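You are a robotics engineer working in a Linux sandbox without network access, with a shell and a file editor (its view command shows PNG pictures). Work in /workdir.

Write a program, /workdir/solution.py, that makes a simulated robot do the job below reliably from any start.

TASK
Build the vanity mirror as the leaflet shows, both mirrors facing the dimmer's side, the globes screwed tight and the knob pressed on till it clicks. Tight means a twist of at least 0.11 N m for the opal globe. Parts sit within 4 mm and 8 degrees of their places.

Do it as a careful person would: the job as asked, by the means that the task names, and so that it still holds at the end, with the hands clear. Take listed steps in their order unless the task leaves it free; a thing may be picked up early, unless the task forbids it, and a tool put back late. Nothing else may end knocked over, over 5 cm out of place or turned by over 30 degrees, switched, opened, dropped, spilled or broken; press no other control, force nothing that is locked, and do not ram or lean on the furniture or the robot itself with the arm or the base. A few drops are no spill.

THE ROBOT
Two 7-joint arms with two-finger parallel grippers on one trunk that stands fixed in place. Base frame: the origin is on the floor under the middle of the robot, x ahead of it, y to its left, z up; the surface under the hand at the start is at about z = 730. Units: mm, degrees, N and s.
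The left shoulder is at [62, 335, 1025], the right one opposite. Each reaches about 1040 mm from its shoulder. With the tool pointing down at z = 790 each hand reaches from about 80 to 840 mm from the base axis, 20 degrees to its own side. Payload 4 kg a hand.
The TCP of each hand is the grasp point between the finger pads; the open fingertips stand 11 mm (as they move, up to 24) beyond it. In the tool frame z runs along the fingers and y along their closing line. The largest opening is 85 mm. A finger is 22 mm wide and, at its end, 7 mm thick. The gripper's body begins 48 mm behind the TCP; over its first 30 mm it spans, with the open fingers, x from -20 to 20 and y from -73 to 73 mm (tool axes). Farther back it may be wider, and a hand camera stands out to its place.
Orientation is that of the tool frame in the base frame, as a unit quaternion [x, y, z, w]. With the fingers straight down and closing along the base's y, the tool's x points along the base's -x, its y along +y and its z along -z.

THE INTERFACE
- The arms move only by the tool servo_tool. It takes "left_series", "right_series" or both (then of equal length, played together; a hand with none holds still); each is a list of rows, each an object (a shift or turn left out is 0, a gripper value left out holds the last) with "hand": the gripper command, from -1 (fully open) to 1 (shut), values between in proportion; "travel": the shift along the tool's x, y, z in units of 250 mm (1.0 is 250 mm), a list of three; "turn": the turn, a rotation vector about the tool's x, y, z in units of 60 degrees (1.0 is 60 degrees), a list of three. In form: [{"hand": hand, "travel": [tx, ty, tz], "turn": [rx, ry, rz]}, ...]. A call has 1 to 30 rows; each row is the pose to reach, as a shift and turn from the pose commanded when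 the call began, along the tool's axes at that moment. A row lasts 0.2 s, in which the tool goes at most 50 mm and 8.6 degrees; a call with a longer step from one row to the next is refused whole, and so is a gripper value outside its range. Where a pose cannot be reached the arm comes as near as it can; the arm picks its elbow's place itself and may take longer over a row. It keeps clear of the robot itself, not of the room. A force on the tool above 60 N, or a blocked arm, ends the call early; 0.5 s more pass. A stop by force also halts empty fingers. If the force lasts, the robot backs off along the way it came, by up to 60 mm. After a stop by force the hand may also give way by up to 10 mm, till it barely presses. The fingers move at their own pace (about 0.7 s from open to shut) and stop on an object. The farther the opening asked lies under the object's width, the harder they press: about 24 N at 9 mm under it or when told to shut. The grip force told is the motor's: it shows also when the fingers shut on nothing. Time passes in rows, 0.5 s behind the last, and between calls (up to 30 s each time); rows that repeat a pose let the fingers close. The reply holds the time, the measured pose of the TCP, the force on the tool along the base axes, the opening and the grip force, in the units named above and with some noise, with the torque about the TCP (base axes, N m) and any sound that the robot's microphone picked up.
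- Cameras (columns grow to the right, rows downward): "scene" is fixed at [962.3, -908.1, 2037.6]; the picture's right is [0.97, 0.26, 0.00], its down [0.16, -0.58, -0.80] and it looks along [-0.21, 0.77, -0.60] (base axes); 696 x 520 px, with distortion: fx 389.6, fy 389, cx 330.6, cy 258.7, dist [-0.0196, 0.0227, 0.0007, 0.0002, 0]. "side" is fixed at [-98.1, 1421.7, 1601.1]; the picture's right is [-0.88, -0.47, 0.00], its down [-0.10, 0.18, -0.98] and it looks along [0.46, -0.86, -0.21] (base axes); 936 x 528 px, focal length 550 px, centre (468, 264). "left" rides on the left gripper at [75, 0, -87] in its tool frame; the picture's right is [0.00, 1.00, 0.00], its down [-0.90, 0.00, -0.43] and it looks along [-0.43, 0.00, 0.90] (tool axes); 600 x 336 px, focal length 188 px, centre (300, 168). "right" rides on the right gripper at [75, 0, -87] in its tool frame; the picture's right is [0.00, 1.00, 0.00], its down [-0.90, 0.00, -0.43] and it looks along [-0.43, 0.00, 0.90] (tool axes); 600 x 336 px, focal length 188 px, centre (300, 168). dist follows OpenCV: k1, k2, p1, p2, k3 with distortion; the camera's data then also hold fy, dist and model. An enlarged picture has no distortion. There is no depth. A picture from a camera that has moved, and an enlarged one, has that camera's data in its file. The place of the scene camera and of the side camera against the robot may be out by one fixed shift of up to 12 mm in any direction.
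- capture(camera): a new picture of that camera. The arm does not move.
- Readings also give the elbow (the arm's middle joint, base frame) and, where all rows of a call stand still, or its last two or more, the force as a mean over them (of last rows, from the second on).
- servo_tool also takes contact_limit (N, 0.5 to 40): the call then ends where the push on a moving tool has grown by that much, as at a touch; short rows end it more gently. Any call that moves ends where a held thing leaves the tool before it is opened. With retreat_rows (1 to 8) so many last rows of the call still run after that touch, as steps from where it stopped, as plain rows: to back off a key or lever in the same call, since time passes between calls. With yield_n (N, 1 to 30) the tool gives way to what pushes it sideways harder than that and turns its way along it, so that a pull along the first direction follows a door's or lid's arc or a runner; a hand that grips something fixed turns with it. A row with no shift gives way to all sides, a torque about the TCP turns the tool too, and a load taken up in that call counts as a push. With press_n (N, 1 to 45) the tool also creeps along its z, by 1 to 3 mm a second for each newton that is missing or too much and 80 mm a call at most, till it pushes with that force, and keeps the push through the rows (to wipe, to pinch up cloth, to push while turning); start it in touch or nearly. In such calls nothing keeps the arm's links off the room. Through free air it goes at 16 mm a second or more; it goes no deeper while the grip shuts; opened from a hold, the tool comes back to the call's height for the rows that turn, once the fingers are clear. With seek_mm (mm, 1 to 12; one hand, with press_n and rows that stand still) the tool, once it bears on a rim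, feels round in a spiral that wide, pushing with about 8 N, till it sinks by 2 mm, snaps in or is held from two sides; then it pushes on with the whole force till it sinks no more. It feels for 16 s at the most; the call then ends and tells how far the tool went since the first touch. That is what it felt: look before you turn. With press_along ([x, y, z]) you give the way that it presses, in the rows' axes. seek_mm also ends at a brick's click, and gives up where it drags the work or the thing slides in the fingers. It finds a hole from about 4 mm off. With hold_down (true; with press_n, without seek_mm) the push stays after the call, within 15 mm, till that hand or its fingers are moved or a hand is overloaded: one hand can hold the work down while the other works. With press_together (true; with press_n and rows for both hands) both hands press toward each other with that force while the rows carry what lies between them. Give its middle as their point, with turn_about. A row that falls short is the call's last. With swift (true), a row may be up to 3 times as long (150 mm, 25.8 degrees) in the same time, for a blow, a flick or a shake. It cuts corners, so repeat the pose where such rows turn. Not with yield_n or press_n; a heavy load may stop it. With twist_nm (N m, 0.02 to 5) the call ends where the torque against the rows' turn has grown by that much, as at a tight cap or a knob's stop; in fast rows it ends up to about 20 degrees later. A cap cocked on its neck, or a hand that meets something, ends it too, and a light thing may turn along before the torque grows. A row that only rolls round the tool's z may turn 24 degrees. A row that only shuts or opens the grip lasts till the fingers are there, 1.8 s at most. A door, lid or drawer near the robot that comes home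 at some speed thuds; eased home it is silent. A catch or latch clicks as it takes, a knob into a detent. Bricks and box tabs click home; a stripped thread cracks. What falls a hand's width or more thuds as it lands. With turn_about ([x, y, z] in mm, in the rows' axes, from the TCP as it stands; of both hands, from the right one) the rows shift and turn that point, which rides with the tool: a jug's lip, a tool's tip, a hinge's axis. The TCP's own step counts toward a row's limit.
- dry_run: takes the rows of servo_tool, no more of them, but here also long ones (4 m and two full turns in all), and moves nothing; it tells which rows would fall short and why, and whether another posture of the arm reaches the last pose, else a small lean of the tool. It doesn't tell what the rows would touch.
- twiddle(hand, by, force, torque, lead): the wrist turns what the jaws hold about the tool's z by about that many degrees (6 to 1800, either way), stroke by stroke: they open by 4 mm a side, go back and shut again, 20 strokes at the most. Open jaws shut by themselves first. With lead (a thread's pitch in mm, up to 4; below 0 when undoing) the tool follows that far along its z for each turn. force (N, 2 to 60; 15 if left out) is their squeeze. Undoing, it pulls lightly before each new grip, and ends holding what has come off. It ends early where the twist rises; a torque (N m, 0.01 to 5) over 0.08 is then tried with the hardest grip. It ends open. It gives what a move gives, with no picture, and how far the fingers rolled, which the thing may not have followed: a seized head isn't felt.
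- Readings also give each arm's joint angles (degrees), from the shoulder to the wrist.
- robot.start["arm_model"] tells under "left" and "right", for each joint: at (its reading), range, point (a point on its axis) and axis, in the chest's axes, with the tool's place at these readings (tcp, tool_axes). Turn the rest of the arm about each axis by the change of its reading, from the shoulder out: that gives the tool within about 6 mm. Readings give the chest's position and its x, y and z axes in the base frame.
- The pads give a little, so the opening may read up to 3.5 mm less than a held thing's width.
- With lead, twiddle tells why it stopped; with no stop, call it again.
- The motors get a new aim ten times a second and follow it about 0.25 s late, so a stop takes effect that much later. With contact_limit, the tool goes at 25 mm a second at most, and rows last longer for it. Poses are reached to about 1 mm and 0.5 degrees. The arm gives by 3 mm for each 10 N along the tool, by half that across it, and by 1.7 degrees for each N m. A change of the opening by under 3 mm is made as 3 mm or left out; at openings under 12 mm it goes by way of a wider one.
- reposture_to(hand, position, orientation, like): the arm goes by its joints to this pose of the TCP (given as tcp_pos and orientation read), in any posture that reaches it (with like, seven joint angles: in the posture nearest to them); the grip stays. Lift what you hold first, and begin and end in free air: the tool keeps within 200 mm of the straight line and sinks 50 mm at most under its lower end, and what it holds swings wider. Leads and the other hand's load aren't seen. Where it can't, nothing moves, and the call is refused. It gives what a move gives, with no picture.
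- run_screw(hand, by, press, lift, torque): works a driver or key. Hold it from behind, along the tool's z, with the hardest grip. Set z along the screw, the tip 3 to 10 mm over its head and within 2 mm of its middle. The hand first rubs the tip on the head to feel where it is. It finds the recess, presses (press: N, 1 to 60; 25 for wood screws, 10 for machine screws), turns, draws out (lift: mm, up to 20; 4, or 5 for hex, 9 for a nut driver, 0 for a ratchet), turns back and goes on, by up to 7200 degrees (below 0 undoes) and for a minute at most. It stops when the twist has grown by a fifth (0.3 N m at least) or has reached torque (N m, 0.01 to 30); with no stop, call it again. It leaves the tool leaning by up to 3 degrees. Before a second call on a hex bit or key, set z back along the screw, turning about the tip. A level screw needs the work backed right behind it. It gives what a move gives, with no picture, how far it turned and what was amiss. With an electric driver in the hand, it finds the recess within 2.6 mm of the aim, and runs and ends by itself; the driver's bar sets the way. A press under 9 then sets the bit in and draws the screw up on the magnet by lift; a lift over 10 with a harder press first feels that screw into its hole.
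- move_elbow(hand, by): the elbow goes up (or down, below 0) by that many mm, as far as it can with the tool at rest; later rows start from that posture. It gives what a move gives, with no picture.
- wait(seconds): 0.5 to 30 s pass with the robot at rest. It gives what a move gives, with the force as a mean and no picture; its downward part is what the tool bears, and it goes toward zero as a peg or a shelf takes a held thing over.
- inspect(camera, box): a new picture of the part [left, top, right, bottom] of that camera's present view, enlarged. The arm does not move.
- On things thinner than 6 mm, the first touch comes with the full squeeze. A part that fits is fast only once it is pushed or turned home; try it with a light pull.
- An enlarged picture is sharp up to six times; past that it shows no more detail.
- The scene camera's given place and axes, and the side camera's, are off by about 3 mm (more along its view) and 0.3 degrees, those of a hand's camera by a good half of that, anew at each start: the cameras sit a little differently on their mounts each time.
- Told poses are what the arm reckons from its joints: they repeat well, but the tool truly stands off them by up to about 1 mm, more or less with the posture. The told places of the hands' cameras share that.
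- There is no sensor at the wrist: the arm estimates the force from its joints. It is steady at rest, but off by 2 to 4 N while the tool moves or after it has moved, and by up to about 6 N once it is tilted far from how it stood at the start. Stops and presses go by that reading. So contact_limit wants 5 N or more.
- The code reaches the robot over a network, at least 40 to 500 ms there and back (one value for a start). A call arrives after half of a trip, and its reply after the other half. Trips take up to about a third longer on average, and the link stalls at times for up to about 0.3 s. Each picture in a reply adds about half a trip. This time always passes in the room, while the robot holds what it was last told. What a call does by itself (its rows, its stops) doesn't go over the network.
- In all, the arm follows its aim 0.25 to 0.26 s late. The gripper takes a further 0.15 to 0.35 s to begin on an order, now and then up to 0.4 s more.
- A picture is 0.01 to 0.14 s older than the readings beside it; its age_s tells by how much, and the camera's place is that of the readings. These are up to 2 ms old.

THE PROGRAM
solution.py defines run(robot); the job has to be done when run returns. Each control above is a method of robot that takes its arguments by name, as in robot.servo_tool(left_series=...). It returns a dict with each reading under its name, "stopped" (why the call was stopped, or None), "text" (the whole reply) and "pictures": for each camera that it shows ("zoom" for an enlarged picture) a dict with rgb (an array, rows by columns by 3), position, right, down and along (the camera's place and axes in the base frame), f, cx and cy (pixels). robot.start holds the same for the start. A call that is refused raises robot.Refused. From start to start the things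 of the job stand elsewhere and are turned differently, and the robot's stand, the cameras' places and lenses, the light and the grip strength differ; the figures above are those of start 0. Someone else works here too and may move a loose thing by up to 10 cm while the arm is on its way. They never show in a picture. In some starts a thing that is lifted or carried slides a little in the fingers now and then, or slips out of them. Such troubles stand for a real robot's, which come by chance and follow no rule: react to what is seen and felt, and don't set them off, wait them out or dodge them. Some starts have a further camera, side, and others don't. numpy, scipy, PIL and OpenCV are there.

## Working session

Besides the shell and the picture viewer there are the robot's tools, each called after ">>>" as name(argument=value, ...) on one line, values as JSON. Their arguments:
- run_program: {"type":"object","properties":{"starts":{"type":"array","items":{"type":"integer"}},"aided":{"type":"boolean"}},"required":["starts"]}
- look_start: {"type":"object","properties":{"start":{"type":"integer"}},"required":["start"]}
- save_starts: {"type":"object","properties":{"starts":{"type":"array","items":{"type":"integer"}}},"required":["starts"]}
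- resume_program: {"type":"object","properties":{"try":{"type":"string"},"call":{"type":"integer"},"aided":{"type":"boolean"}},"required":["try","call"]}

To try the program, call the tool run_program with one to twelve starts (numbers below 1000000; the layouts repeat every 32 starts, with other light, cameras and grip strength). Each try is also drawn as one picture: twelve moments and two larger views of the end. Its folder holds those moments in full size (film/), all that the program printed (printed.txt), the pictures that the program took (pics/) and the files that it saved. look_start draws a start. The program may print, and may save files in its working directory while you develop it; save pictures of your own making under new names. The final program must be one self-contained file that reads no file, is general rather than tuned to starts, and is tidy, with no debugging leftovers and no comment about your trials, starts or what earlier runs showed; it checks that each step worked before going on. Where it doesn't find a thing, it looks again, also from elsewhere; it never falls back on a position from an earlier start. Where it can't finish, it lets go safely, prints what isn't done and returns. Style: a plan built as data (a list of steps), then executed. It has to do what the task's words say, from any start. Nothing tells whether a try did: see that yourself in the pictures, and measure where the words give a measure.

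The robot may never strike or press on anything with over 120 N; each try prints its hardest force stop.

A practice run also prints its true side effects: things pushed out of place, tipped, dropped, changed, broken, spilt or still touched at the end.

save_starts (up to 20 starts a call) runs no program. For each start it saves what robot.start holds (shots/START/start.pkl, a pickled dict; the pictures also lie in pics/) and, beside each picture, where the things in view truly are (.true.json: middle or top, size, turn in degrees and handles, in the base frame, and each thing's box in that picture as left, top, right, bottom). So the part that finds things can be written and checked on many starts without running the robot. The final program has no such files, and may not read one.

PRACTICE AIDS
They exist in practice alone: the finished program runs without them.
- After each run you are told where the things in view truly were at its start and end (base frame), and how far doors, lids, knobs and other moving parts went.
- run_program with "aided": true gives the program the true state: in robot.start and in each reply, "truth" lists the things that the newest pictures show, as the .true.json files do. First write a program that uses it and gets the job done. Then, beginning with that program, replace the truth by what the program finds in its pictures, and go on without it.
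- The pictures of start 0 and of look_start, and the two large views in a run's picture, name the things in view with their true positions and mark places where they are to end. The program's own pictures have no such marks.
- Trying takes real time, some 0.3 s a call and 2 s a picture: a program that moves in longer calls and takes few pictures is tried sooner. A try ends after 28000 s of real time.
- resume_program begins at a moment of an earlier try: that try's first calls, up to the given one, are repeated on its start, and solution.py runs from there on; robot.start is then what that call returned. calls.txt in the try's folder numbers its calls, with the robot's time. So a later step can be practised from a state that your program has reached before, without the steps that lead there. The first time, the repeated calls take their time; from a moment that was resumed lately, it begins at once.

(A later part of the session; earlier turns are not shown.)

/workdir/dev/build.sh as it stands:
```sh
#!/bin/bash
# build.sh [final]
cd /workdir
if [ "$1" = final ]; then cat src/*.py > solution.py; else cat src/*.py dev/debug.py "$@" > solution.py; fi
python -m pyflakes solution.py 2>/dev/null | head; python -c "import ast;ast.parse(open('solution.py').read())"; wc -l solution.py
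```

```bash
cd /workdir; cat src/f_planning.py src/g_crew.py
```

```text
# ---------------------------------------------------------------- what stands where, and the room between

STOCK = {BASE: 1, LEAFLET: 1, BAR: 1, POST: 2, PANEL: 1, POST_REST: 1, GLOBE_REST: 1, MAGNIFIER_REST: 1,
         GLOBE: 4, MAGNIFIER: 1, KNOB: 1}


class World:
    def __init__(self):
        self.things, self.mat, self.base = [], None, None

    def all(self, shape):
        return [thing for thing in self.things if thing.shape is shape]

    def missing(self, shape):
        return STOCK[shape] - len(self.all(shape))

    def has_under(self, shape, point):
        return any(thing.is_under(point) for thing in self.all(shape))

    def floor(self, points):
        """The height of the mat or the table under the points."""
        if self.mat is None:
            return np.full(np.shape(points)[:-1], MAT_Z)
        return np.where(self.mat.is_under(points), MAT_Z, TABLE_Z)

    def assembly(self):
        return [self.base] + [thing for thing in self.things if thing.seat is not None]

    def set_base(self, pose):
        """Stands the base level on the mat at this pose, with all that is built in."""
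        self.base.pose = level(*pose[:2, 3], MAT_Z - BASE.box[0, 2], heading(pose[:3, 0]))
        for thing in self.assembly()[1:]:
            thing.pose = self.base.pose @ thing.seat

    def takes_up(self, thing):
        """Whether something known stands where the main piece of this thing is."""
        solid = thing.shape.solids[0]
        points = carried(thing.pose, (solid.centre + np.vstack([solid.corners, solid.centre])) / 2)
        return any(np.mean((local(other.pose, points) @ piece.planes[:, :3].T + piece.planes[:, 3]).max(axis=1) < 0) > 0.1
                   for other in self.things for piece in other.shape.solids
                   if norm(other.centre - thing.centre) < other.shape.radius + thing.shape.radius)


class Room:
    """Tells how far a hand and its load are from the things around."""

    FAR = 40.0

    def __init__(self, world, without=()):
        self.world = world
        things = [thing for thing in world.things if thing not in without]
        self.clouds = [carried(thing.pose, thing.shape.skin) for thing in things]
        self.centres = np.array([thing.centre for thing in things]).reshape(-1, 3)
        self.radii = np.array([thing.shape.radius for thing in things])

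    def near(self, pose, box):
        """The points within FAR of a box that rides on the pose, in that pose's frame."""
        centres = local(pose, self.centres)
        close = norm(centres - np.clip(centres, *box), axis=1) < self.radii + self.FAR
        points = local(pose, np.vstack([self.clouds[i] for i in np.flatnonzero(close)] + [np.zeros((0, 3))]))
        return points[np.all((points > box[0] - self.FAR) & (points < box[1] + self.FAR), axis=1)]

    def over_floor(self, pose, corners):
        corners = carried(pose, corners)
        return (corners[:, 2] - self.world.floor(corners)).min()

    def round_hand(self, pose, opening):
        boxes = hand_boxes(opening)
        points = self.near(pose, np.array([(-57, -76, -360), (101, 76, 25)]))
        points[:, 1] = np.abs(points[:, 1])
        return min(box_distance(points, boxes), self.FAR)

    def under_hand(self, pose, opening):
        """Height of the fingers, and of the rest of the hand, over the floor."""
        boxes = hand_boxes(opening)
        corners = [block(box[:, 0], (-box[1, 1], box[1, 1]), box[:, 2]) for box in boxes]
        return self.over_floor(pose, np.vstack(corners[:2])), self.over_floor(pose, np.vstack(corners[2:]))

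    def round_part(self, pose, shape):
        return min(box_distance(self.near(pose, shape.box), shape.box[None]), self.FAR)

    def round_forearm(self, arm, pose):
        elbow, wrist = arm.posture(pose)[3:]
        axes = rotation(swing(Z, elbow - wrist))
        box = np.array([(-55.0, -55.0, 0.0), (55.0, 55.0, arm.fore)])
        return min(box_distance(self.near(frame(wrist, axes), box), box[None]), self.FAR)

    def round_arm(self, arm, pose, opening):
        gap = min(self.round_hand(pose, opening), self.round_forearm(arm, pose), *self.under_hand(pose, opening))
        if arm.load:
            held = pose @ arm.in_hand
            gap = min(gap, self.round_part(held, arm.load.shape), self.over_floor(held, arm.load.shape.skin))
        return gap


def ways(world, arm, goal, count):
    """Random ways to the goal that are within reach, as series of states; short ones come first.

    With a part in hand, so do those that keep it low and over the mat, where a fall does the least harm.
    """
    dice = np.random.default_rng(count)
    start, end = arm.state(arm.aim, arm.roll), arm.state(goal)

    def clear_of(state, pose):
        states = np.tile(state, (count, 1))
        states[:, :3] += (dice.choice((0, 0, 25, 50, 80, 120, 170, 230, 300), (count, 1)) * Z
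                          - dice.choice((0, 0, 0, 40, 90), (count, 1)) * pose[:3, 2]
                          + dice.choice((0, 0, 0, 20, 50), (count, 1)) * dice.normal(size=(count, 3)) * (1, 1, 0))
        states[:, 3:5] *= dice.choice((1, 1, 1, 0.6, 0.2), (count, 1))
        states[:, :3] += arm.reach_gap(arm.poses(states))
        return states

    first, last = clear_of(start, arm.aim), clear_of(end, goal)
    middle = first + dice.random((count, 3))[:, [0, 0, 0, 1, 1, 2]] * (last - first)
    middle += dice.normal(size=(count, 6)) * dice.choice((0, 0.5, 1, 2), (count, 1)) * (70, 70, 40, 12, 12, 0)
    series = np.stack(np.broadcast_arrays(start, first, middle, last, end), axis=1)
    series[0] = start, start, (start + end) / 2, end, end
    poses = arm.poses(series[:, :-1, None] + np.linspace(0, 1, 7)[:, None] * np.diff(series, axis=1)[:, :, None])
    weight = 1.0
    if arm.load:
        middles = local(world.mat.pose, (poses @ arm.in_hand)[:, :, 1:, :3] @ (*arm.load.shape.centre, 1))
        astray = np.maximum(np.abs(middles[..., :2]) - (MAT.box[1, :2] - 80), 0).max(axis=-1)
        weight += np.maximum(middles[..., 2], 0) / 60 + astray / 12
    costs = np.sum(arm.strides(poses) * weight, axis=(1, 2))
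    ease = arm.comfort(poses, True).min(axis=(1, 2)) - min(2.0, *(arm.comfort(pose, True) - 3 for pose in (arm.aim, goal)))
    return [series[k] for k in np.argsort(costs) if ease[k] > 0]


def route(world, arm, goal):
    """Row poses to the goal by the first way that keeps well clear of the things around, else by the clearest."""
    room = Room(world, [arm.load])
    ends = [(pose[:3, 3], room.round_arm(arm, pose, arm.opening)) for pose in (arm.aim, goal)]
    best, best_rows = -30.0, None
    for count in (300, 1200):
        for states in ways(world, arm, goal, count)[:400]:
            rows, spare = arm.path(states), np.inf
            checked = [*rows, *(shifted(b, (a - b)[:3, 3] / 2) for a, b in zip([arm.aim, *rows], rows))]
            for pose in (pose for k in range(3) for pose in checked[k::3]):
                wanted, needed = (min(most, *(gap - 1.5 + growth * norm(pose[:3, 3] - end) for end, gap in ends))
                                  for most, growth in ((30.0, 0.15), (6.0, 0.02)))
                gap = room.round_arm(arm, pose, arm.opening)
                spare = min(spare, gap - wanted if gap > needed else -np.inf)
                if spare <= best:
                    break
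            if spare >= 0:
                return rows
            if spare > best:
                best, best_rows = spare, rows
        if best > -8:
            break
    if best_rows is None:
        raise Trouble(f"no free way for the {arm.side} hand")
    return best_rows


def viewpoints(world, arms, points, distance, elevations, azimuths=range(0, 360, 30), subject=None):
    """Free and reachable tool poses from which a hand's camera sees the points, the best first."""
    middle = points.mean(axis=0)
    others = [thing for thing in world.things if thing is not subject]
    found = []
    for (rank, elevation), azimuth in itertools.product(enumerate(elevations), azimuths):
        ray = rotation(np.cross(Z, bearing(azimuth)) * elevation) @ bearing(azimuth)
        axes = tool_axes(np.cross(bearing(azimuth), Z) * (80 - elevation), azimuth)
        eye = middle - distance * ray
        pose = frame(eye - axes @ Camera.ON_TOOL[:3, 3], axes)
        able = [arm for arm in arms if arm.comfort(pose) > 2]
        if not able:
            continue
        hidden = np.zeros(len(points), bool)
        for thing in others:
            if norm(np.cross(thing.centre - middle, ray)) < thing.shape.radius + norm(points - middle, axis=1).max():
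                for solid in thing.shape.solids:
                    hidden |= solid.hides(local(thing.pose, eye), local(thing.pose, points), 2.0)
        for arm in able:
            effort = norm(pose[:3, 3] - arm.aim[:3, 3]) / 20 + abs(arm.posture(pose)[2] - arm.posture(arm.aim)[2]) / 15
            found.append((15 * rank + 300 * hidden.mean() + effort + max(0, 12 - arm.comfort(pose)), arm, pose))
    room = Room(world, [arm.load for arm in arms])
    for _, arm, pose in sorted(found, key=lambda entry: entry[0]):
        if room.round_arm(arm, pose, Arm.FULL_OPENING if arm.load is None else arm.opening) > 20:
            yield arm, pose



# ---------------------------------------------------------------- getting about and looking

class Crew:
    """The two arms; one works while the other waits at its own side and watches."""

    def __init__(self, robot):
        self.link, self.world = Link(robot), World()
        self.arms = [Arm(self.link, side) for side in ("left", "right")]

    def other(self, arm):
        return self.arms[arm is self.arms[0]]

    def parking_pose(self, arm):
        spot = np.array([330.0, arm.outward * 600.0, 1100.0])
        azimuth = heading((self.world.base.centre if self.world.base else WORK_AREA.mean(axis=0))[:2] - spot[:2])
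        poses = [frame(spot, tool_axes(np.cross(bearing(azimuth), Z) * 20, azimuth + turn)) for turn in (80, -80)]
        return min(poses, key=lambda pose: abs(arm.posture(pose)[2] - arm.posture(arm.aim)[2]) + 1000 * (arm.comfort(pose) < 2))

    def park(self, arm):
        pose = self.parking_pose(arm)
        arm.unwind(pose)
        if np.any(np.array(apart(arm.aim, pose)) > (20, 8)):
            arm.travel(route(self.world, arm, pose))

    def go(self, arm, pose):
        self.park(self.other(arm))
        arm.unwind(self.parking_pose(arm))
        arm.travel(route(self.world, arm, pose))

    def picture(self, arm, points):
        return View(arm.camera.enlarged(arm.pose, points), arm.camera,
                    [(each.pose, each.boxes(each is arm)) for each in self.arms])

    def both_pictures(self, points):
        return [self.picture(arm, points) for arm in self.arms]

    def look(self, points, distance, elevations, azimuths=range(0, 360, 30), subject=None):
        """Takes a free hand to a place from which its camera sees the points, and takes a picture."""
        arms = [arm for arm in self.arms if arm.load is None]
        choices = itertools.chain(viewpoints(self.world, arms, points, distance, elevations, azimuths, subject),
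                                  viewpoints(self.world, arms, points, 1.3 * distance, (60, 45, 35), azimuths, subject),
                                  viewpoints(self.world, arms, points, 1.3 * distance, (60, 45, 35), subject=subject))
        for arm, pose in itertools.islice(choices, 5):
            try:
                self.go(arm, pose)
            except Trouble:
                continue
            arm.fingers(Arm.FULL_OPENING)
            return self.picture(arm, points)
        raise Trouble("no camera could be brought to the spot")
```

```bash
cd /workdir; dev/build.sh; cat /tmp/s0.txt
```

```text
2108 solution.py
300 ok | post0 post0 mirr0 ligh0 glob20 glob20 glob70 glob42 magn25 knob17 | ['LIMIT roll -174 span 509 bend 76', 'LIMIT roll -172 span 499 bend 76'] 19s 1504
301 ok | post0 post0 mirr0 ligh15 glob50 glob70 glob54 glob35 magn25 knob17 | [] 17s 1519
```

>>> run_program(starts=[1,3,8,6,0,2,7,11], aided=true)

```text
start 1: the program ran to its end; ended at 1488 s after 580 calls; force stops 0; side effects: none; picture: runs/021_start1/film.png
truly, at the start (base frame, mm): vanity mirror base middle [582.0, 162.0, 756.0], turned -69.0 degrees; grooved post middle [457.0, 408.0, 822.0], turned -89.0 degrees; grooved post middle [458.0, 338.0, 822.0], turned -179.0 degrees; mirror panel middle [612.0, 425.0, 804.0], turned -89.0 degrees; light bar middle [670.0, -144.0, 752.0], turned -89.0 degrees; round magnifier middle [520.0, -303.0, 777.0], turned 7.0 degrees; opal globe middle [410.0, -57.0, 750.0], turned -115.0 degrees; opal globe middle [475.0, -61.0, 750.0], turned 36.0 degrees; opal globe middle [576.0, -251.0, 769.0], turned -60.0 degrees; opal globe middle [764.0, -127.0, 744.0], turned 147.0 degrees; dimmer knob middle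 [421.0, 8.0, 745.0], turned 14.0 degrees; purple work mat middle [546.0, 144.0, 733.0], turned -89.0 degrees; oak magnifier rest middle [466.0, -177.0, 747.0], turned -89.0 degrees; oak post rest middle [458.0, 373.0, 748.0], turned -89.0 degrees; oak globe rest middle [575.0, -146.0, 745.0], turned -89.0 degrees; oak mirror rest middle [612.0, 425.0, 747.0], turned -89.0 degrees
truly, at the end (base frame, mm): vanity mirror base middle [582.0, 162.0, 756.0], turned -69.0 degrees; grooved post middle [567.0, 263.0, 825.0], turned -69.0 degrees; grooved post middle [638.0, 76.0, 825.0], turned 111.0 degrees; mirror panel middle [602.0, 170.0, 829.0], turned -69.0 degrees; light bar middle [602.0, 170.0, 910.0], turned -69.0 degrees; round magnifier middle [534.0, 203.0, 791.0], turned -70.0 degrees; opal globe middle [589.0, 203.0, 941.0], turned 178.0 degrees; opal globe middle [615.0, 138.0, 941.0], turned -136.0 degrees; opal globe middle [564.0, 268.0, 941.0], turned 34.0 degrees; opal globe middle [640.0, 73.0, 941.0], turned 105.0 degrees; dimmer knob middle [573.0, 100.0, 775.0], turned -103.0 degrees; oak post rest middle [458.0, 373.0, 748.0], turned -89.0 degrees
The vanity mirror is built.
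real 1168 cpu 112 views 242

start 3: the program ran to its end; ended at 1425 s after 789 calls; force stops 0; side effects: none; picture: runs/021_start3/film.png
truly, at the start (base frame, mm): vanity mirror base middle [575.0, 36.0, 756.0], turned 164.0 degrees; grooved post middle [514.0, 328.0, 822.0], turned -90.0 degrees; grooved post middle [514.0, 258.0, 822.0], turned 180.0 degrees; mirror panel middle [669.0, 343.0, 804.0], turned -90.0 degrees; light bar middle [697.0, -353.0, 752.0], turned -80.0 degrees; round magnifier middle [497.0, -139.0, 777.0], turned 33.0 degrees; opal globe middle [441.0, -284.0, 750.0], turned 136.0 degrees; opal globe middle [571.0, -185.0, 750.0], turned -132.0 degrees; opal globe middle [749.0, -145.0, 750.0], turned -53.0 degrees; opal globe middle [683.0, -105.0, 750.0], turned 138.0 degrees; dimmer knob middle [421.0, -126.0, 743.0], turned -114.0 degrees; purple work mat middle [599.0, 63.0, 733.0], turned -90.0 degrees; oak magnifier rest middle [514.0, -257.0, 747.0], turned -90.0 degrees; oak post rest middle [514.0, 293.0, 748.0], turned -90.0 degrees; oak globe rest middle [624.0, -227.0, 745.0], turned -90.0 degrees; oak mirror rest middle [669.0, 343.0, 747.0], turned -90.0 degrees
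truly, at the end (base frame, mm): vanity mirror base middle [575.0, 36.0, 756.0], turned 164.0 degrees; grooved post middle [473.0, 43.0, 825.0], turned -16.0 degrees; grooved post middle [665.0, -12.0, 825.0], turned 164.0 degrees; mirror panel middle [568.0, 16.0, 829.0], turned 164.0 degrees; light bar middle [569.0, 16.0, 910.0], turned -16.0 degrees; round magnifier middle [636.0, 50.0, 791.0], turned 164.0 degrees; opal globe middle [670.0, -13.0, 941.0], turned -101.0 degrees; opal globe middle [536.0, 25.0, 941.0], turned -71.0 degrees; opal globe middle [603.0, 6.0, 941.0], turned -79.0 degrees; opal globe middle [468.0, 44.0, 941.0], turned 162.0 degrees; dimmer knob middle [530.0, 80.0, 775.0], turned -37.0 degrees
The vanity mirror is built.
real 1238 cpu 133 views 320

start 8: the program ran to its end; ended at 1278 s after 554 calls; force stops 0; side effects: none; picture: runs/021_start8/film.png
truly, at the start (base frame, mm): vanity mirror base middle [428.0, 103.0, 756.0], turned -174.0 degrees; grooved post middle [358.0, 355.0, 822.0], turned -89.0 degrees; grooved post middle [359.0, 285.0, 822.0], turned -179.0 degrees; mirror panel middle [513.0, 372.0, 804.0], turned -89.0 degrees; light bar middle [571.0, -197.0, 752.0], turned -89.0 degrees; round magnifier middle [676.0, -220.0, 737.0], turned -72.0 degrees; opal globe middle [360.0, -87.0, 750.0], turned -152.0 degrees; opal globe middle [354.0, -18.0, 750.0], turned 54.0 degrees; opal globe middle [587.0, -27.0, 750.0], turned 4.0 degrees; opal globe middle [432.0, -325.0, 750.0], turned 95.0 degrees; dimmer knob middle [424.0, -135.0, 745.0], turned -69.0 degrees; oak globe rest middle [476.0, -198.0, 745.0], turned -89.0 degrees; oak magnifier rest middle [367.0, -230.0, 747.0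], turned -89.0 degrees; oak mirror rest middle [513.0, 372.0, 747.0], turned -89.0 degrees; purple work mat middle [447.0, 91.0, 733.0], turned -89.0 degrees; oak post rest middle [358.0, 320.0, 748.0], turned -89.0 degrees
truly, at the end (base frame, mm): vanity mirror base middle [428.0, 103.0, 756.0], turned -174.0 degrees; grooved post middle [330.0, 71.0, 825.0], turned 6.0 degrees; grooved post middle [530.0, 92.0, 825.0], turned -174.0 degrees; mirror panel middle [430.0, 81.0, 829.0], turned -174.0 degrees; light bar middle [430.0, 81.0, 910.0], turned 7.0 degrees; round magnifier middle [676.0, -220.0, 737.0], turned -72.0 degrees; opal globe middle [535.0, 93.0, 941.0], turned -108.0 degrees; opal globe middle [465.0, 85.0, 941.0], turned -123.0 degrees; opal globe middle [396.0, 77.0, 941.0], turned -56.0 degrees; opal globe middle [326.0, 69.0, 941.0], turned -91.0 degrees; dimmer knob middle [424.0, -135.0, 745.0], turned -69.0 degrees
stand the magnifier in the base: no grasp takes the magnifier to its place
stand the magnifier in the base: no grasp takes the magnifier to its place
stand the magnifier in the base: no grasp takes the magnifier to its place
stand the magnifier in the base: no grasp takes the magnifier to its place
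stand the magnifier in the base: no grasp takes the magnifier to its place
Stopped: could not stand the magnifier in the base. Not done: stand the magnifier in the base; set the knob on its shaft; press the knob on till it clicks; look the work over; take the hands away
real 995 cpu 114 views 229

start 6: the program ran to its end; ended at 1400 s after 650 calls; force stops 0; side effects: none; picture: runs/021_start6/film.png
truly, at the start (base frame, mm): vanity mirror base middle [625.0, 193.0, 756.0], turned 24.0 degrees; grooved post middle [498.0, 402.0, 822.0], turned -89.0 degrees; grooved post middle [499.0, 332.0, 822.0], turned -179.0 degrees; mirror panel middle [653.0, 419.0, 804.0], turned -89.0 degrees; light bar middle [718.0, -106.0, 752.0], turned 94.0 degrees; round magnifier middle [544.0, -155.0, 777.0], turned -53.0 degrees; opal globe middle [662.0, -50.0, 750.0], turned 31.0 degrees; opal globe middle [616.0, -116.0, 769.0], turned -89.0 degrees; opal globe middle [618.0, -311.0, 750.0], turned -140.0 degrees; opal globe middle [488.0, -273.0, 750.0], turned 13.0 degrees; dimmer knob middle [461.0, 14.0, 745.0], turned -172.0 degrees; oak magnifier rest middle [507.0, -183.0, 747.0], turned -89.0 degrees; oak globe rest middle [616.0, -151.0, 745.0], turned -89.0 degrees; oak post rest middle [498.0, 367.0, 748.0], turned -89.0 degrees; purple work mat middle [587.0, 138.0, 733.0], turned -89.0 degrees; oak mirror rest middle [653.0, 419.0, 747.0], turned -89.0 degrees
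truly, at the end (base frame, mm): vanity mirror base middle [625.0, 193.0, 756.0], turned 24.0 degrees; grooved post middle [525.0, 172.0, 825.0], turned 24.0 degrees; grooved post middle [708.0, 254.0, 825.0], turned -156.0 degrees; mirror panel middle [617.0, 213.0, 829.0], turned 24.0 degrees; light bar middle [616.0, 213.0, 910.0], turned 24.0 degrees; round magnifier middle [587.0, 143.0, 791.0], turned 24.0 degrees; opal globe middle [712.0, 255.0, 941.0], turned -116.0 degrees; opal globe middle [520.0, 170.0, 941.0], turned -81.0 degrees; opal globe middle [648.0, 227.0, 941.0], turned -154.0 degrees; opal globe middle [584.0, 199.0, 941.0], turned 170.0 degrees; dimmer knob middle [688.0, 188.0, 775.0], turned -155.0 degrees
set globe 4 in its socket: the right hand did not get through: stopped in row 4 (right hand): the held thing left the tool; the commanded pose is now the measured one
set globe 4 in its socket: the globe has slid too far in the fingers
set the knob on its shaft: the left hand did not get through: stopped in row 10 (left hand): the held thing left the tool; the commanded pose is now the measured one
The vanity mirror is built.
real 1158 cpu 121 views 273

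start 0: the program ran to its end; ended at 1339 s after 610 calls; force stops 0; side effects: none; picture: runs/021_start0/film.png
truly, at the start (base frame, mm): vanity mirror base middle [510.0, 30.0, 756.0], turned 5.0 degrees; grooved post middle [411.0, 336.0, 822.0], turned -91.0 degrees; grooved post middle [410.0, 266.0, 822.0], turned 179.0 degrees; mirror panel middle [566.0, 349.0, 804.0], turned -91.0 degrees; light bar middle [684.0, -278.0, 751.0], turned 54.0 degrees; round magnifier middle [338.0, -305.0, 777.0], turned 100.0 degrees; opal globe middle [444.0, -284.0, 750.0], turned -165.0 degrees; opal globe middle [346.0, -89.0, 750.0], turned -143.0 degrees; opal globe middle [332.0, -172.0, 750.0], turned 169.0 degrees; opal globe middle [412.0, -360.0, 750.0], turned -67.0 degrees; dimmer knob middle [441.0, -105.0, 745.0], turned 76.0 degrees; oak magnifier rest middle [403.0, -248.0, 747.0], turned -91.0 degrees; purple work mat middle [492.0, 70.0, 733.0], turned -91.0 degrees; oak globe rest middle [513.0, -220.0, 745.0], turned -91.0 degrees; oak post rest middle [410.0, 301.0, 748.0], turned -91.0 degrees; vanity mirror leaflet middle [790.0, 69.0, 863.0], turned -89.0 degrees
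truly, at the end (base frame, mm): vanity mirror base middle [511.0, 30.0, 756.0], turned 5.0 degrees; grooved post middle [409.0, 43.0, 825.0], turned 5.0 degrees; grooved post middle [609.0, 61.0, 825.0], turned -175.0 degrees; mirror panel middle [509.0, 52.0, 829.0], turned 5.0 degrees; light bar middle [509.0, 52.0, 910.0], turned 6.0 degrees; round magnifier middle [459.0, -4.0, 791.0], turned 5.0 degrees; opal globe middle [613.0, 62.0, 941.0], turned 32.0 degrees; opal globe middle [474.0, 49.0, 941.0], turned 69.0 degrees; opal globe middle [404.0, 42.0, 941.0], turned -126.0 degrees; opal globe middle [543.0, 55.0, 941.0], turned -92.0 degrees; dimmer knob middle [568.0, 5.0, 775.0], turned -53.0 degrees
look the work over: the post is not seen at its place
look the work over: the post is not seen at its place
look the work over: the post is not seen at its place
look the work over: the post is not seen at its place
look the work over: the post is not seen at its place
Stopped: could not look the work over. Not done: look the work over; take the hands away
real 1130 cpu 136 views 260

start 2: the program ran to its end; ended at 1499 s after 613 calls; force stops 0; side effects: none; picture: runs/021_start2/film.png
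truly, at the start (base frame, mm): vanity mirror base middle [442.0, 85.0, 756.0], turned -14.0 degrees; grooved post middle [342.0, 344.0, 822.0], turned -89.0 degrees; grooved post middle [342.0, 274.0, 822.0], turned -179.0 degrees; mirror panel middle [497.0, 361.0, 804.0], turned -89.0 degrees; light bar middle [438.0, -385.0, 750.0], turned 6.0 degrees; round magnifier middle [395.0, -211.0, 777.0], turned -55.0 degrees; opal globe middle [367.0, -48.0, 750.0], turned -60.0 degrees; opal globe middle [486.0, -56.0, 750.0], turned -140.0 degrees; opal globe middle [526.0, -167.0, 750.0], turned 34.0 degrees; opal globe middle [627.0, -301.0, 744.0], turned 43.0 degrees; dimmer knob middle [589.0, -215.0, 745.0], turned -33.0 degrees; oak globe rest middle [458.0, -209.0, 745.0], turned -89.0 degrees; purple work mat middle [430.0, 80.0, 733.0], turned -89.0 degrees; vanity mirror leaflet middle [743.0, 70.0, 863.0], turned -90.0 degrees; oak mirror rest middle [497.0, 361.0, 747.0], turned -89.0 degrees; oak magnifier rest middle [348.0, -240.0, 747.0], turned -89.0 degrees
truly, at the end (base frame, mm): vanity mirror base middle [442.0, 85.0, 756.0], turned -14.0 degrees; grooved post middle [349.0, 129.0, 825.0], turned -14.0 degrees; grooved post middle [544.0, 82.0, 825.0], turned 166.0 degrees; mirror panel middle [447.0, 106.0, 829.0], turned -14.0 degrees; light bar middle [446.0, 106.0, 910.0], turned 166.0 degrees; round magnifier middle [381.0, 69.0, 791.0], turned -14.0 degrees; opal globe middle [480.0, 98.0, 941.0], turned 42.0 degrees; opal globe middle [548.0, 81.0, 941.0], turned 101.0 degrees; opal globe middle [344.0, 131.0, 941.0], turned -97.0 degrees; opal globe middle [412.0, 115.0, 941.0], turned -51.0 degrees; dimmer knob middle [488.0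, 43.0, 775.0], turned 136.0 degrees
set the knob on its shaft: the knob is no longer where it was
The vanity mirror is built.
real 1167 cpu 123 views 266

start 7: the program ran to its end; ended at 1465 s after 624 calls; force stops 0; side effects: none; picture: runs/021_start7/film.png
truly, at the start (base frame, mm): vanity mirror base middle [424.0, -24.0, 756.0], turned -17.0 degrees; grooved post middle [370.0, 283.0, 822.0], turned -90.0 degrees; grooved post middle [370.0, 213.0, 822.0], turned -180.0 degrees; mirror panel middle [525.0, 298.0, 804.0], turned -90.0 degrees; light bar middle [651.0, -330.0, 751.0], turned -180.0 degrees; round magnifier middle [411.0, -281.0, 777.0], turned -146.0 degrees; opal globe middle [401.0, -421.0, 750.0], turned -36.0 degrees; opal globe middle [662.0, -267.0, 744.0], turned -47.0 degrees; opal globe middle [306.0, -154.0, 750.0], turned 86.0 degrees; opal globe middle [246.0, -305.0, 744.0], turned 166.0 degrees; dimmer knob middle [276.0, -228.0, 742.0], turned 102.0 degrees; oak magnifier rest middle [371.0, -302.0, 747.0], turned -90.0 degrees; oak globe rest middle [481.0, -272.0, 745.0], turned -90.0 degrees; purple work mat middle [456.0, 18.0, 733.0], turned -90.0 degrees; oak post rest middle [370.0, 248.0, 748.0], turned -90.0 degrees; vanity mirror leaflet middle [740.0, 43.0, 863.0], turned -90.0 degrees
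truly, at the end (base frame, mm): vanity mirror base middle [424.0, -24.0, 756.0], turned -17.0 degrees; grooved post middle [526.0, -33.0, 825.0], turned 163.0 degrees; grooved post middle [335.0, 26.0, 825.0], turned -17.0 degrees; mirror panel middle [431.0, -4.0, 829.0], turned -17.0 degrees; light bar middle [430.0, -3.0, 910.0], turned -17.0 degrees; round magnifier middle [362.0, -37.0, 791.0], turned -18.0 degrees; opal globe middle [530.0, -34.0, 941.0], turned -79.0 degrees; opal globe middle [397.0, 7.0, 941.0], turned 156.0 degrees; opal globe middle [463.0, -14.0, 941.0], turned 96.0 degrees; opal globe middle [330.0, 27.0, 941.0], turned 77.0 degrees; dimmer knob middle [468.0, -69.0, 775.0], turned -6.0 degrees
The vanity mirror is built.
real 1233 cpu 116 views 273

start 11: the program ran to its end; ended at 1041 s after 492 calls; force stops 0; side effects: none; picture: runs/021_start11/film.png
truly, at the start (base frame, mm): vanity mirror base middle [471.0, 85.0, 756.0], turned 82.0 degrees; grooved post middle [463.0, 334.0, 822.0], turned -91.0 degrees; grooved post middle [462.0, 264.0, 822.0], turned 179.0 degrees; mirror panel middle [619.0, 345.0, 804.0], turned -91.0 degrees; light bar middle [655.0, -226.0, 752.0], turned -91.0 degrees; round magnifier middle [371.0, -217.0, 777.0], turned -116.0 degrees; opal globe middle [725.0, -255.0, 744.0], turned -164.0 degrees; opal globe middle [385.0, -301.0, 750.0], turned 48.0 degrees; opal globe middle [689.0, -46.0, 750.0], turned 6.0 degrees; opal globe middle [512.0, -246.0, 750.0], turned 98.0 degrees; dimmer knob middle [369.0, -133.0, 745.0], turned 31.0 degrees; oak globe rest middle [560.0, -223.0, 745.0], turned -91.0 degrees; oak magnifier rest middle [449.0, -251.0, 747.0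], turned -91.0 degrees; oak post rest middle [463.0, 299.0, 748.0], turned -91.0 degrees; purple work mat middle [542.0, 67.0, 733.0], turned -91.0 degrees; oak mirror rest middle [619.0, 345.0, 747.0], turned -91.0 degrees
truly, at the end (base frame, mm): vanity mirror base middle [471.0, 85.0, 756.0], turned 82.0 degrees; grooved post middle [463.0, 187.0, 825.0], turned -98.0 degrees; grooved post middle [436.0, -12.0, 825.0], turned 82.0 degrees; mirror panel middle [450.0, 88.0, 829.0], turned 83.0 degrees; light bar middle [450.0, 88.0, 910.0], turned -97.0 degrees; round magnifier middle [371.0, -217.0, 777.0], turned -116.0 degrees; opal globe middle [454.0, 123.0, 941.0], turned 21.0 degrees; opal globe middle [445.0, 53.0, 941.0], turned 29.0 degrees; opal globe middle [436.0, -16.0, 941.0], turned 165.0 degrees; opal globe middle [510.0, -246.0, 750.0], turned 118.0 degrees; dimmer knob middle [369.0, -133.0, 745.0], turned 31.0 degrees
set globe 3 in its socket: the globe has slid too far in the fingers
set globe 4 in its socket: no grasp takes the globe to its place
set globe 4 in its socket: no grasp takes the globe to its place
set globe 4 in its socket: no grasp takes the globe to its place
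set globe 4 in its socket: no grasp takes the globe to its place
set globe 4 in its socket: no grasp takes the globe to its place
Stopped: could not set globe 4 in its socket. Not done: set globe 4 in its socket; screw globe 4 tight; stand the magnifier in the base; set the knob on its shaft; press the knob on till it clicks; look the work over; take the hands away
real 874 cpu 106 views 204
```

```bash
cd /workdir; cat src/i_grasping.py; cat /tmp/s0.txt | grep -v '^[0-9]* ok.*\[\]'; wc -l /tmp/s0.txt
```

```text
# ---------------------------------------------------------------- grasps and places

class Handling:
    """The ways to hold a part: tool poses in its frame, each with a penalty.

    The pads meet at one of the points, closing along one of the closings, with the tool turned about that line by
    one of the tilts. A spot is where the point lies on the pad (off its middle, back from its tip) and a penalty.
    The part is the same at each of the yaws, and is to be turned through those of the sweep. In the fingers it may
    wobble by some degrees, and the hand's camera should then see its foot. Its place takes it from slack mm off.
    The hand comes and goes straight along its fingers for the stand-off.
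    """

    def __init__(self, shape, width, points, closings, tilts, spots, yaws=(0,), sweep=(), wobble=0.15, foot=None,
                 slack=0.8, stand_off=55.0):
        self.width, self.opening, self.points = width, width + 15.0, np.array(points, float)
        self.play, self.slack, self.stand_off = (2.0, 0.5, 2.0, wobble, 3.0, wobble), slack, stand_off
        self.symmetries, self.sweep = (np.array([level(0, 0, 0, yaw) for yaw in each]) for each in (yaws, sweep))
        boxes, grasps, penalties = hand_boxes(width), [], []
        for point, closing, sign, tilt, (aside, back, penalty) in itertools.product(
                self.points, closings, (1, -1), {*tilts, *(-np.array(tilts))}, spots):
            across = sign * unit(closing)
            along = rotation(across * tilt) @ unit(across * across[2] - Z)
            axes = np.column_stack([np.cross(across, along), across, along])
            for offset in {aside, -aside}:
                grasp = frame(point - axes @ (offset, 0, fingertip(width) - back), axes)
                skin = local(grasp, shape.skin)
                skin[:, 1] = np.abs(skin[:, 1])
                if box_distance(skin, boxes[:1]) > -1.2 and box_distance(skin, boxes[1:]) > 3:
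                    blind = foot is not None and shape.solids[0].hides((grasp @ Camera.ON_TOOL)[:3, 3], np.array([foot]))[0]
                    grasps.append(grasp)
                    penalties.append(penalty + 0.08 * abs(tilt) + 25 * abs(across[2]) + 1.2 * norm(point - self.points[0])
                                     + 30 * (blind and tilt != 0))
        self.grasps, self.penalties = np.array(grasps), np.array(penalties)


ALL_ROUND = range(0, 360, 15)
HANDLING = {
    POST: Handling(POST, 20.0, [128 * Z, 80 * Z, 30 * Z], (X, Y), range(0, 91, 15), ((0, 22, 0), (7, 5, 13)), stand_off=70),
    PANEL: Handling(PANEL, 6.0, [114 * Z], (Y,), (0, 15, 30), ((0, 16, 0),)),
    BAR: Handling(BAR, 34.0, [(x, 0, 10) for x in (0, 30, -30)], (Y,), (0, 15, 30, 45),
                  ((0, 7, 0), (6, 5, 4), (0, 1.5, 15)), (0, 180), slack=1.5),
    GLOBE: Handling(GLOBE, 36.0, [0 * Z], (Y, Y + 0.45 * Z, Y - 0.45 * Z), (0, 20, 35, 50, 70, 85, 100),
                    ((0, 13, 0), (0, 9, 2.5), (0, 4, 35)), ALL_ROUND, wobble=4, foot=-27 * Z, slack=2.0),
    MAGNIFIER: Handling(MAGNIFIER, 52.0, [0 * Z], (X,), (0, 10, 17, 25, 35, 45, 60, 75, 90, 105),
                        ((0, 16, 0), (8, 3, 11), (0, 3, 11)), wobble=2, stand_off=60),
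    KNOB: Handling(KNOB, 26.0, [10 * Z, 13 * Z, 5 * Z], (Y,), (0, 10, 17, 25, 35, 45, 60, 90, 135, 180),
                   ((0, 7, 0), (4, 5, 3), (8, 3, 6), (0, 2, 15)), ALL_ROUND, wobble=2, stand_off=40),
}
NESTS = {
    POST: (POST_REST, 20.0, [level(0, y, 5, yaw) for y in (-35, 35) for yaw in range(0, 360, 90)]),
    PANEL: (PANEL_REST, 17.0, [level(0, 0, 5, yaw) for yaw in (90, 270)]),
    BAR: (GLOBE_REST, 0.0, [level(0, 0, 18, 90)]),
    GLOBE: (GLOBE_REST, 11.0, [level(0, y, 41) for y in LAMP_PLACES]),
    MAGNIFIER: (MAGNIFIER_REST, 16.0, [level(0, 0, 62, yaw) for yaw in range(0, 360, 90)]),
}
PAUSES = {POST: [(10, OTHER_LIES[POST][0]), (30, OTHER_LIES[POST][1])], PANEL: [], BAR: [(3, USUAL_LIES[BAR][0])],
          GLOBE: [(10, USUAL_LIES[GLOBE][0])], MAGNIFIER: [(20, USUAL_LIES[MAGNIFIER][1])],
          KNOB: [(3, USUAL_LIES[KNOB][0]), (30, OTHER_LIES[KNOB][0])]}


@dataclass(eq=False)
class Place:
    """Where a part can be: its pose on the host (or in the room), and how far it is lowered into it."""
    host: Thing
    offset: np.ndarray
    depth: float = 0.0

    @property
    def pose(self):
        return self.offset if self.host is None else self.host.pose @ self.offset


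def backed(tools, distance):
    return tools @ frame(-Z * distance)


def levelled(thing):
    """The pose of a thing that is round about its z, turned about it so that its y is level."""
    if thing.shape not in (GLOBE, KNOB):
        return thing.pose
    up = thing.pose[2, :3]
    return thing.pose @ level(0, 0, 0, heading(-up) if angle(up, Z) > 3 else -heading(thing.pose[:3, 0]))


class Access:
    """What it costs an arm to hold a part at a place with each of the grasps, and to let go of it there."""

    def __init__(self, room, arm, handling, place, grasps):
        self.room, self.arm, self.handling, self.rise = room, arm, handling, place.depth + 12
        self.tools = place.pose @ handling.symmetries @ grasps[:, None]
        self.sweep = [place.pose @ turn @ inv(place.pose) for turn in handling.sweep]
        moved = [move @ self.tools for move in self.sweep or [frame(Z * self.rise)]]
        comfort = np.min([arm.comfort(poses) for poses in (self.tools, backed(self.tools, handling.stand_off), *moved)], axis=0)
        corners = block((-11, 11), np.array([-1, 1]) * (handling.opening / 2 + 7), (fingertip(handling.width),))
        tips = corners @ self.tools[..., :3, :3].swapaxes(-1, -2) + self.tools[..., None, :3, 3]
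        height = (tips[..., 2] - room.world.floor(tips)).min(axis=-1)
        lean = angle(self.tools[..., :3, 2], -Z)
        self.bounds = np.where((comfort > 0) & (height > 1.5) & (lean < 80),
                               0.6 * np.maximum(14 - comfort, 0) + 0.002 * lean ** 2 + 2 * np.maximum(3 - height, 0), np.inf)
        self.known = {}

    def gap(self, tool):
        room, opening = self.room, self.handling.opening
        gaps = [room.round_hand(tool, opening)]
        if gaps[0] > 1.5:
            gaps += [room.under_hand(tool, opening)[1] - 3, room.round_forearm(self.arm, tool) - 5,
                     room.round_hand(shifted(tool, Z * self.rise), self.handling.width),
                     *(room.round_hand(backed(tool, share * self.handling.stand_off), opening) for share in (0.4, 1.0)),
                     *(room.round_hand(turn @ tool, opening) for turn in self.sweep)]
        return min(gaps)

    def best(self, index):
        """The least cost with one of the grasps, and the tool's pose for it."""
        if index not in self.known:
            best = (np.inf, None)
            for k in np.argsort(self.bounds[index]):
                if self.bounds[index, k] >= best[0]:
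                    break
                gap = self.gap(self.tools[index, k])
                cost = self.bounds[index, k] + 1.5 * max(10 - gap, 0) + 6 * max(5 - gap, 0)
                if gap > 1.5 and cost < best[0]:
                    best = (cost, self.tools[index, k])
            self.known[index] = best
        return self.known[index]


@dataclass
class Transfer:
    cost: float = np.inf
    arm: Arm = None
    grasp: np.ndarray = None
    tool: np.ndarray = None
    place: Place = None


class Planner:
    """Chooses hand and grasp for taking a part to a place, by way of stops where one grasp cannot do it.

    After troubles the grasps are rated partly by chance, so that the same one is not tried again and again.
    """

    STOP_COST = 28.0

    def __init__(self, world, arms, part, troubles=0):
        self.world, self.arms, self.part, self.source = world, arms, part, Place(None, levelled(part), 20.0)
        self.room, self.handling, self.accesses = Room(world, [part]), HANDLING[part.shape], {}
        dice, penalties = np.random.default_rng(troubles), self.handling.penalties
        self.penalties = {arm: penalties + 4 * max(troubles - 1, 0) * (dice.random() + dice.random(len(penalties))) for arm in arms}

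    def access(self, arm, place):
        if (arm, place) not in self.accesses:
            self.accesses[arm, place] = Access(self.room, arm, self.handling, place, self.handling.grasps)
        return self.accesses[arm, place]

    def direct(self, source, place, limit=np.inf):
        best = Transfer(limit)
        for arm in self.arms:
            ends = self.access(arm, source), self.access(arm, place)
            bounds = self.penalties[arm] + sum(end.bounds.min(axis=1) for end in ends)
            for index in np.argsort(bounds):
                if bounds[index] >= best.cost:
                    break
                cost, tool = ends[0].best(index)
                cost += self.penalties[arm][index] + (ends[1].best(index)[0] if cost < best.cost else 0)
                if cost < best.cost:
                    best = Transfer(cost, arm, self.handling.grasps[index], tool, place)
        return best

    @cached_property
    def stops(self):
        """Places to put the part down for a while, each with a penalty: its rest, and free spots on the mat."""
        shape, world = self.part.shape, self.world
        rest, depth, offsets = NESTS.get(shape, (None, 0.0, []))
        stops = [(0.0, Place(host, offset, depth)) for host, offset in itertools.product(world.all(rest), offsets)
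                 if Room(world, [self.part, host]).round_part(host.pose @ offset, shape) > 5]
        spots = carried(world.mat.pose, block(range(-120, 121, 30), range(-420, 421, 30), (0,)))
        spots = sorted(spots, key=lambda spot: norm(spot[:2] - (430, 0)))
        for (penalty, lie), clearance in itertools.product(PAUSES[shape], (30, 10)):
            used = []
            for spot in spots:
                if len(used) < 4 and all(norm(spot - other) > 120 for other in used):
                    poses = [lie.pose(*spot, yaw) for yaw in range(0, max(lie.period, 1), lie.period // 8 or 1)]
                    poses = [shifted(pose, (spot - carried(pose, shape.centre)) * (1, 1, 0)) for pose in poses]
                    poses = [pose for pose in poses if world.floor(carried(pose, shape.corners)).min() == MAT_Z
                             and self.room.round_part(pose, shape) > clearance]
                    used += [spot] if poses else []
                    stops += [(penalty + 300 / clearance - 10, Place(None, pose)) for pose in lookalikes(shape, *poses)]
        return stops

    def chain(self, source, place, stops, limit=np.inf):
        """The first transfer of the cheapest way with at most so many stops; its cost is that of the whole way."""
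        best = self.direct(source, place, limit)
        for penalty, stop in self.stops if stops else ():
            spare = best.cost - penalty - self.STOP_COST
            first = self.direct(source, stop, spare) if spare > 0 else Transfer()
            if first.arm and (onward := self.chain(stop, place, stops - 1, spare - first.cost)).arm:
                best = replace(first, cost=first.cost + onward.cost + penalty + self.STOP_COST)
        return best

    def plan(self, place):
        """The next transfer on the part's way to the place."""
        best = self.chain(self.source, place, 1)
        return best if best.arm else self.chain(self.source, place, 2)

    def away_from(self, point):
        """A transfer that takes the part well away from the point."""
        best = Transfer()
        for penalty, stop in self.stops:
            if norm(stop.pose[:3, 3] - point) > 160 and (transfer := self.direct(self.source, stop, best.cost - penalty)).arm:
                best = replace(transfer, cost=transfer.cost + penalty)
        return best
300 ok | post0 post0 mirr0 ligh0 glob20 glob20 glob70 glob42 magn25 knob17 | ['LIMIT roll -174 span 509 bend 76', 'LIMIT roll -172 span 499 bend 76'] 19s 1504
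302 ok | post0 post0 mirr0 ligh0 glob35 glob70 glob50 glob72 magn>rest60 magn25 knob35 | ['LIMIT roll -174 span 509 bend 76', 'LIMIT roll -172 span 499 bend 76'] 25s 1622
304 FAIL stand the magnifier in the base: no grasp takes the magnifier to its place [array([ 714., -132.,  737.])] base [434.3 145.2 766. ] yaw -167.3 tilt 0.0 | post0 post0 mirr0 ligh15 glob20 glob70 glob70 glob70 | [] 9s 1235
307 ok | post0 post0 mirr0 ligh15 glob35 glob35 glob20 glob72 magn>rest10 magn25 knob17 | ['LIMIT roll -174 span 508 bend 76', 'LIMIT roll -172 span 499 bend 76'] 30s 1766
308 ok | post0 post0 mirr0 ligh15 glob50 glob20 glob70 glob70 magn60 knob17 | ['LIMIT roll -174 span 509 bend 76', 'LIMIT roll -172 span 499 bend 76'] 25s 1565
313 ok | post0 post0 mirr0 ligh0 glob70 glob72 glob72 glob72 magn>rest10 magn25 knob17 | ['LIMIT roll -174 span 508 bend 76', 'LIMIT roll -172 span 498 bend 76'] 32s 1594
315 ok | post0 post0 mirr0 ligh30 glob35 glob50 glob50 glob70 magn35 knob17 | ['LIMIT roll -174 span 509 bend 76', 'LIMIT roll -172 span 499 bend 76'] 24s 1592
316 ok | post0 post0 mirr0 ligh0 glob72 glob72 glob54 glob54 magn25 knob17 | ['LIMIT roll -174 span 508 bend 76', 'LIMIT roll -172 span 498 bend 76'] 32s 1595
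317 ok | post0 post0 mirr0 ligh0 glob35 glob70 glob42 glob54 magn>rest10 magn25 knob17 | ['LIMIT roll -174 span 508 bend 76', 'LIMIT roll -172 span 498 bend 76'] 25s 1617
320 ok | post0 post0 mirr0 ligh0 glob35 glob35 glob50 glob54 magn>rest35 magn17 knob17 | ['LIMIT roll -174 span 508 bend 76', 'LIMIT roll -172 span 498 bend 76'] 20s 1724
327 ok | post0 post0 mirr0 ligh0 glob35 glob35 glob70 glob54 magn10 knob17 | ['LIMIT roll -174 span 508 bend 76', 'LIMIT roll -172 span 498 bend 76'] 27s 1572
333 ok | post0 post0 mirr0 ligh0 glob35 glob70 glob70 glob72 magn25 knob25 | ['LIMIT roll -174 span 508 bend 76', 'LIMIT roll -172 span 498 bend 76'] 22s 1574
334 ok | post0 post0 mirr0 ligh0 glob35 glob35 glob72 glob54 magn10 knob17 | ['LIMIT roll -174 span 508 bend 76', 'LIMIT roll -172 span 498 bend 76'] 23s 1561
336 ok | post0 post0 mirr0 ligh0 glob20 glob50 glob54 glob70 magn17 knob25 | ['LIMIT roll -174 span 508 bend 76', 'LIMIT roll -172 span 498 bend 76'] 25s 1646
338 ok | post0 post0 mirr0 ligh15 glob50 glob50 glob70 glob72 magn60 knob17 | ['LIMIT roll -174 span 508 bend 76', 'LIMIT roll -172 span 498 bend 76'] 19s 1563
341 ok | post15 post0 mirr0 ligh0 glob50 glob70 glob70 glob72 magn>rest17 magn25 knob17 | ['LIMIT roll -174 span 508 bend 76', 'LIMIT roll -172 span 498 bend 76'] 25s 1724
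343 ok | post0 post0 mirr0 ligh0 glob35 glob35 glob20 glob72 magn>rest10 magn25 knob17 | ['LIMIT roll -174 span 508 bend 76', 'LIMIT roll -172 span 498 bend 76'] 23s 1626
345 FAIL stand the magnifier in the base: no free way for the left hand [array([ 412., -163.,  743.])] base [534.7  64.1 766. ] yaw 155.5 tilt 0.0 | post0 post0 mirr0 ligh0 glob70 glob54 glob72 glob>mat85 glob35 magn>mat105 | ['LIMIT roll -174 span 509 bend 76', 'LIMIT roll -172 span 499 bend 76'] 12s 1422
48 /tmp/s0.txt
```

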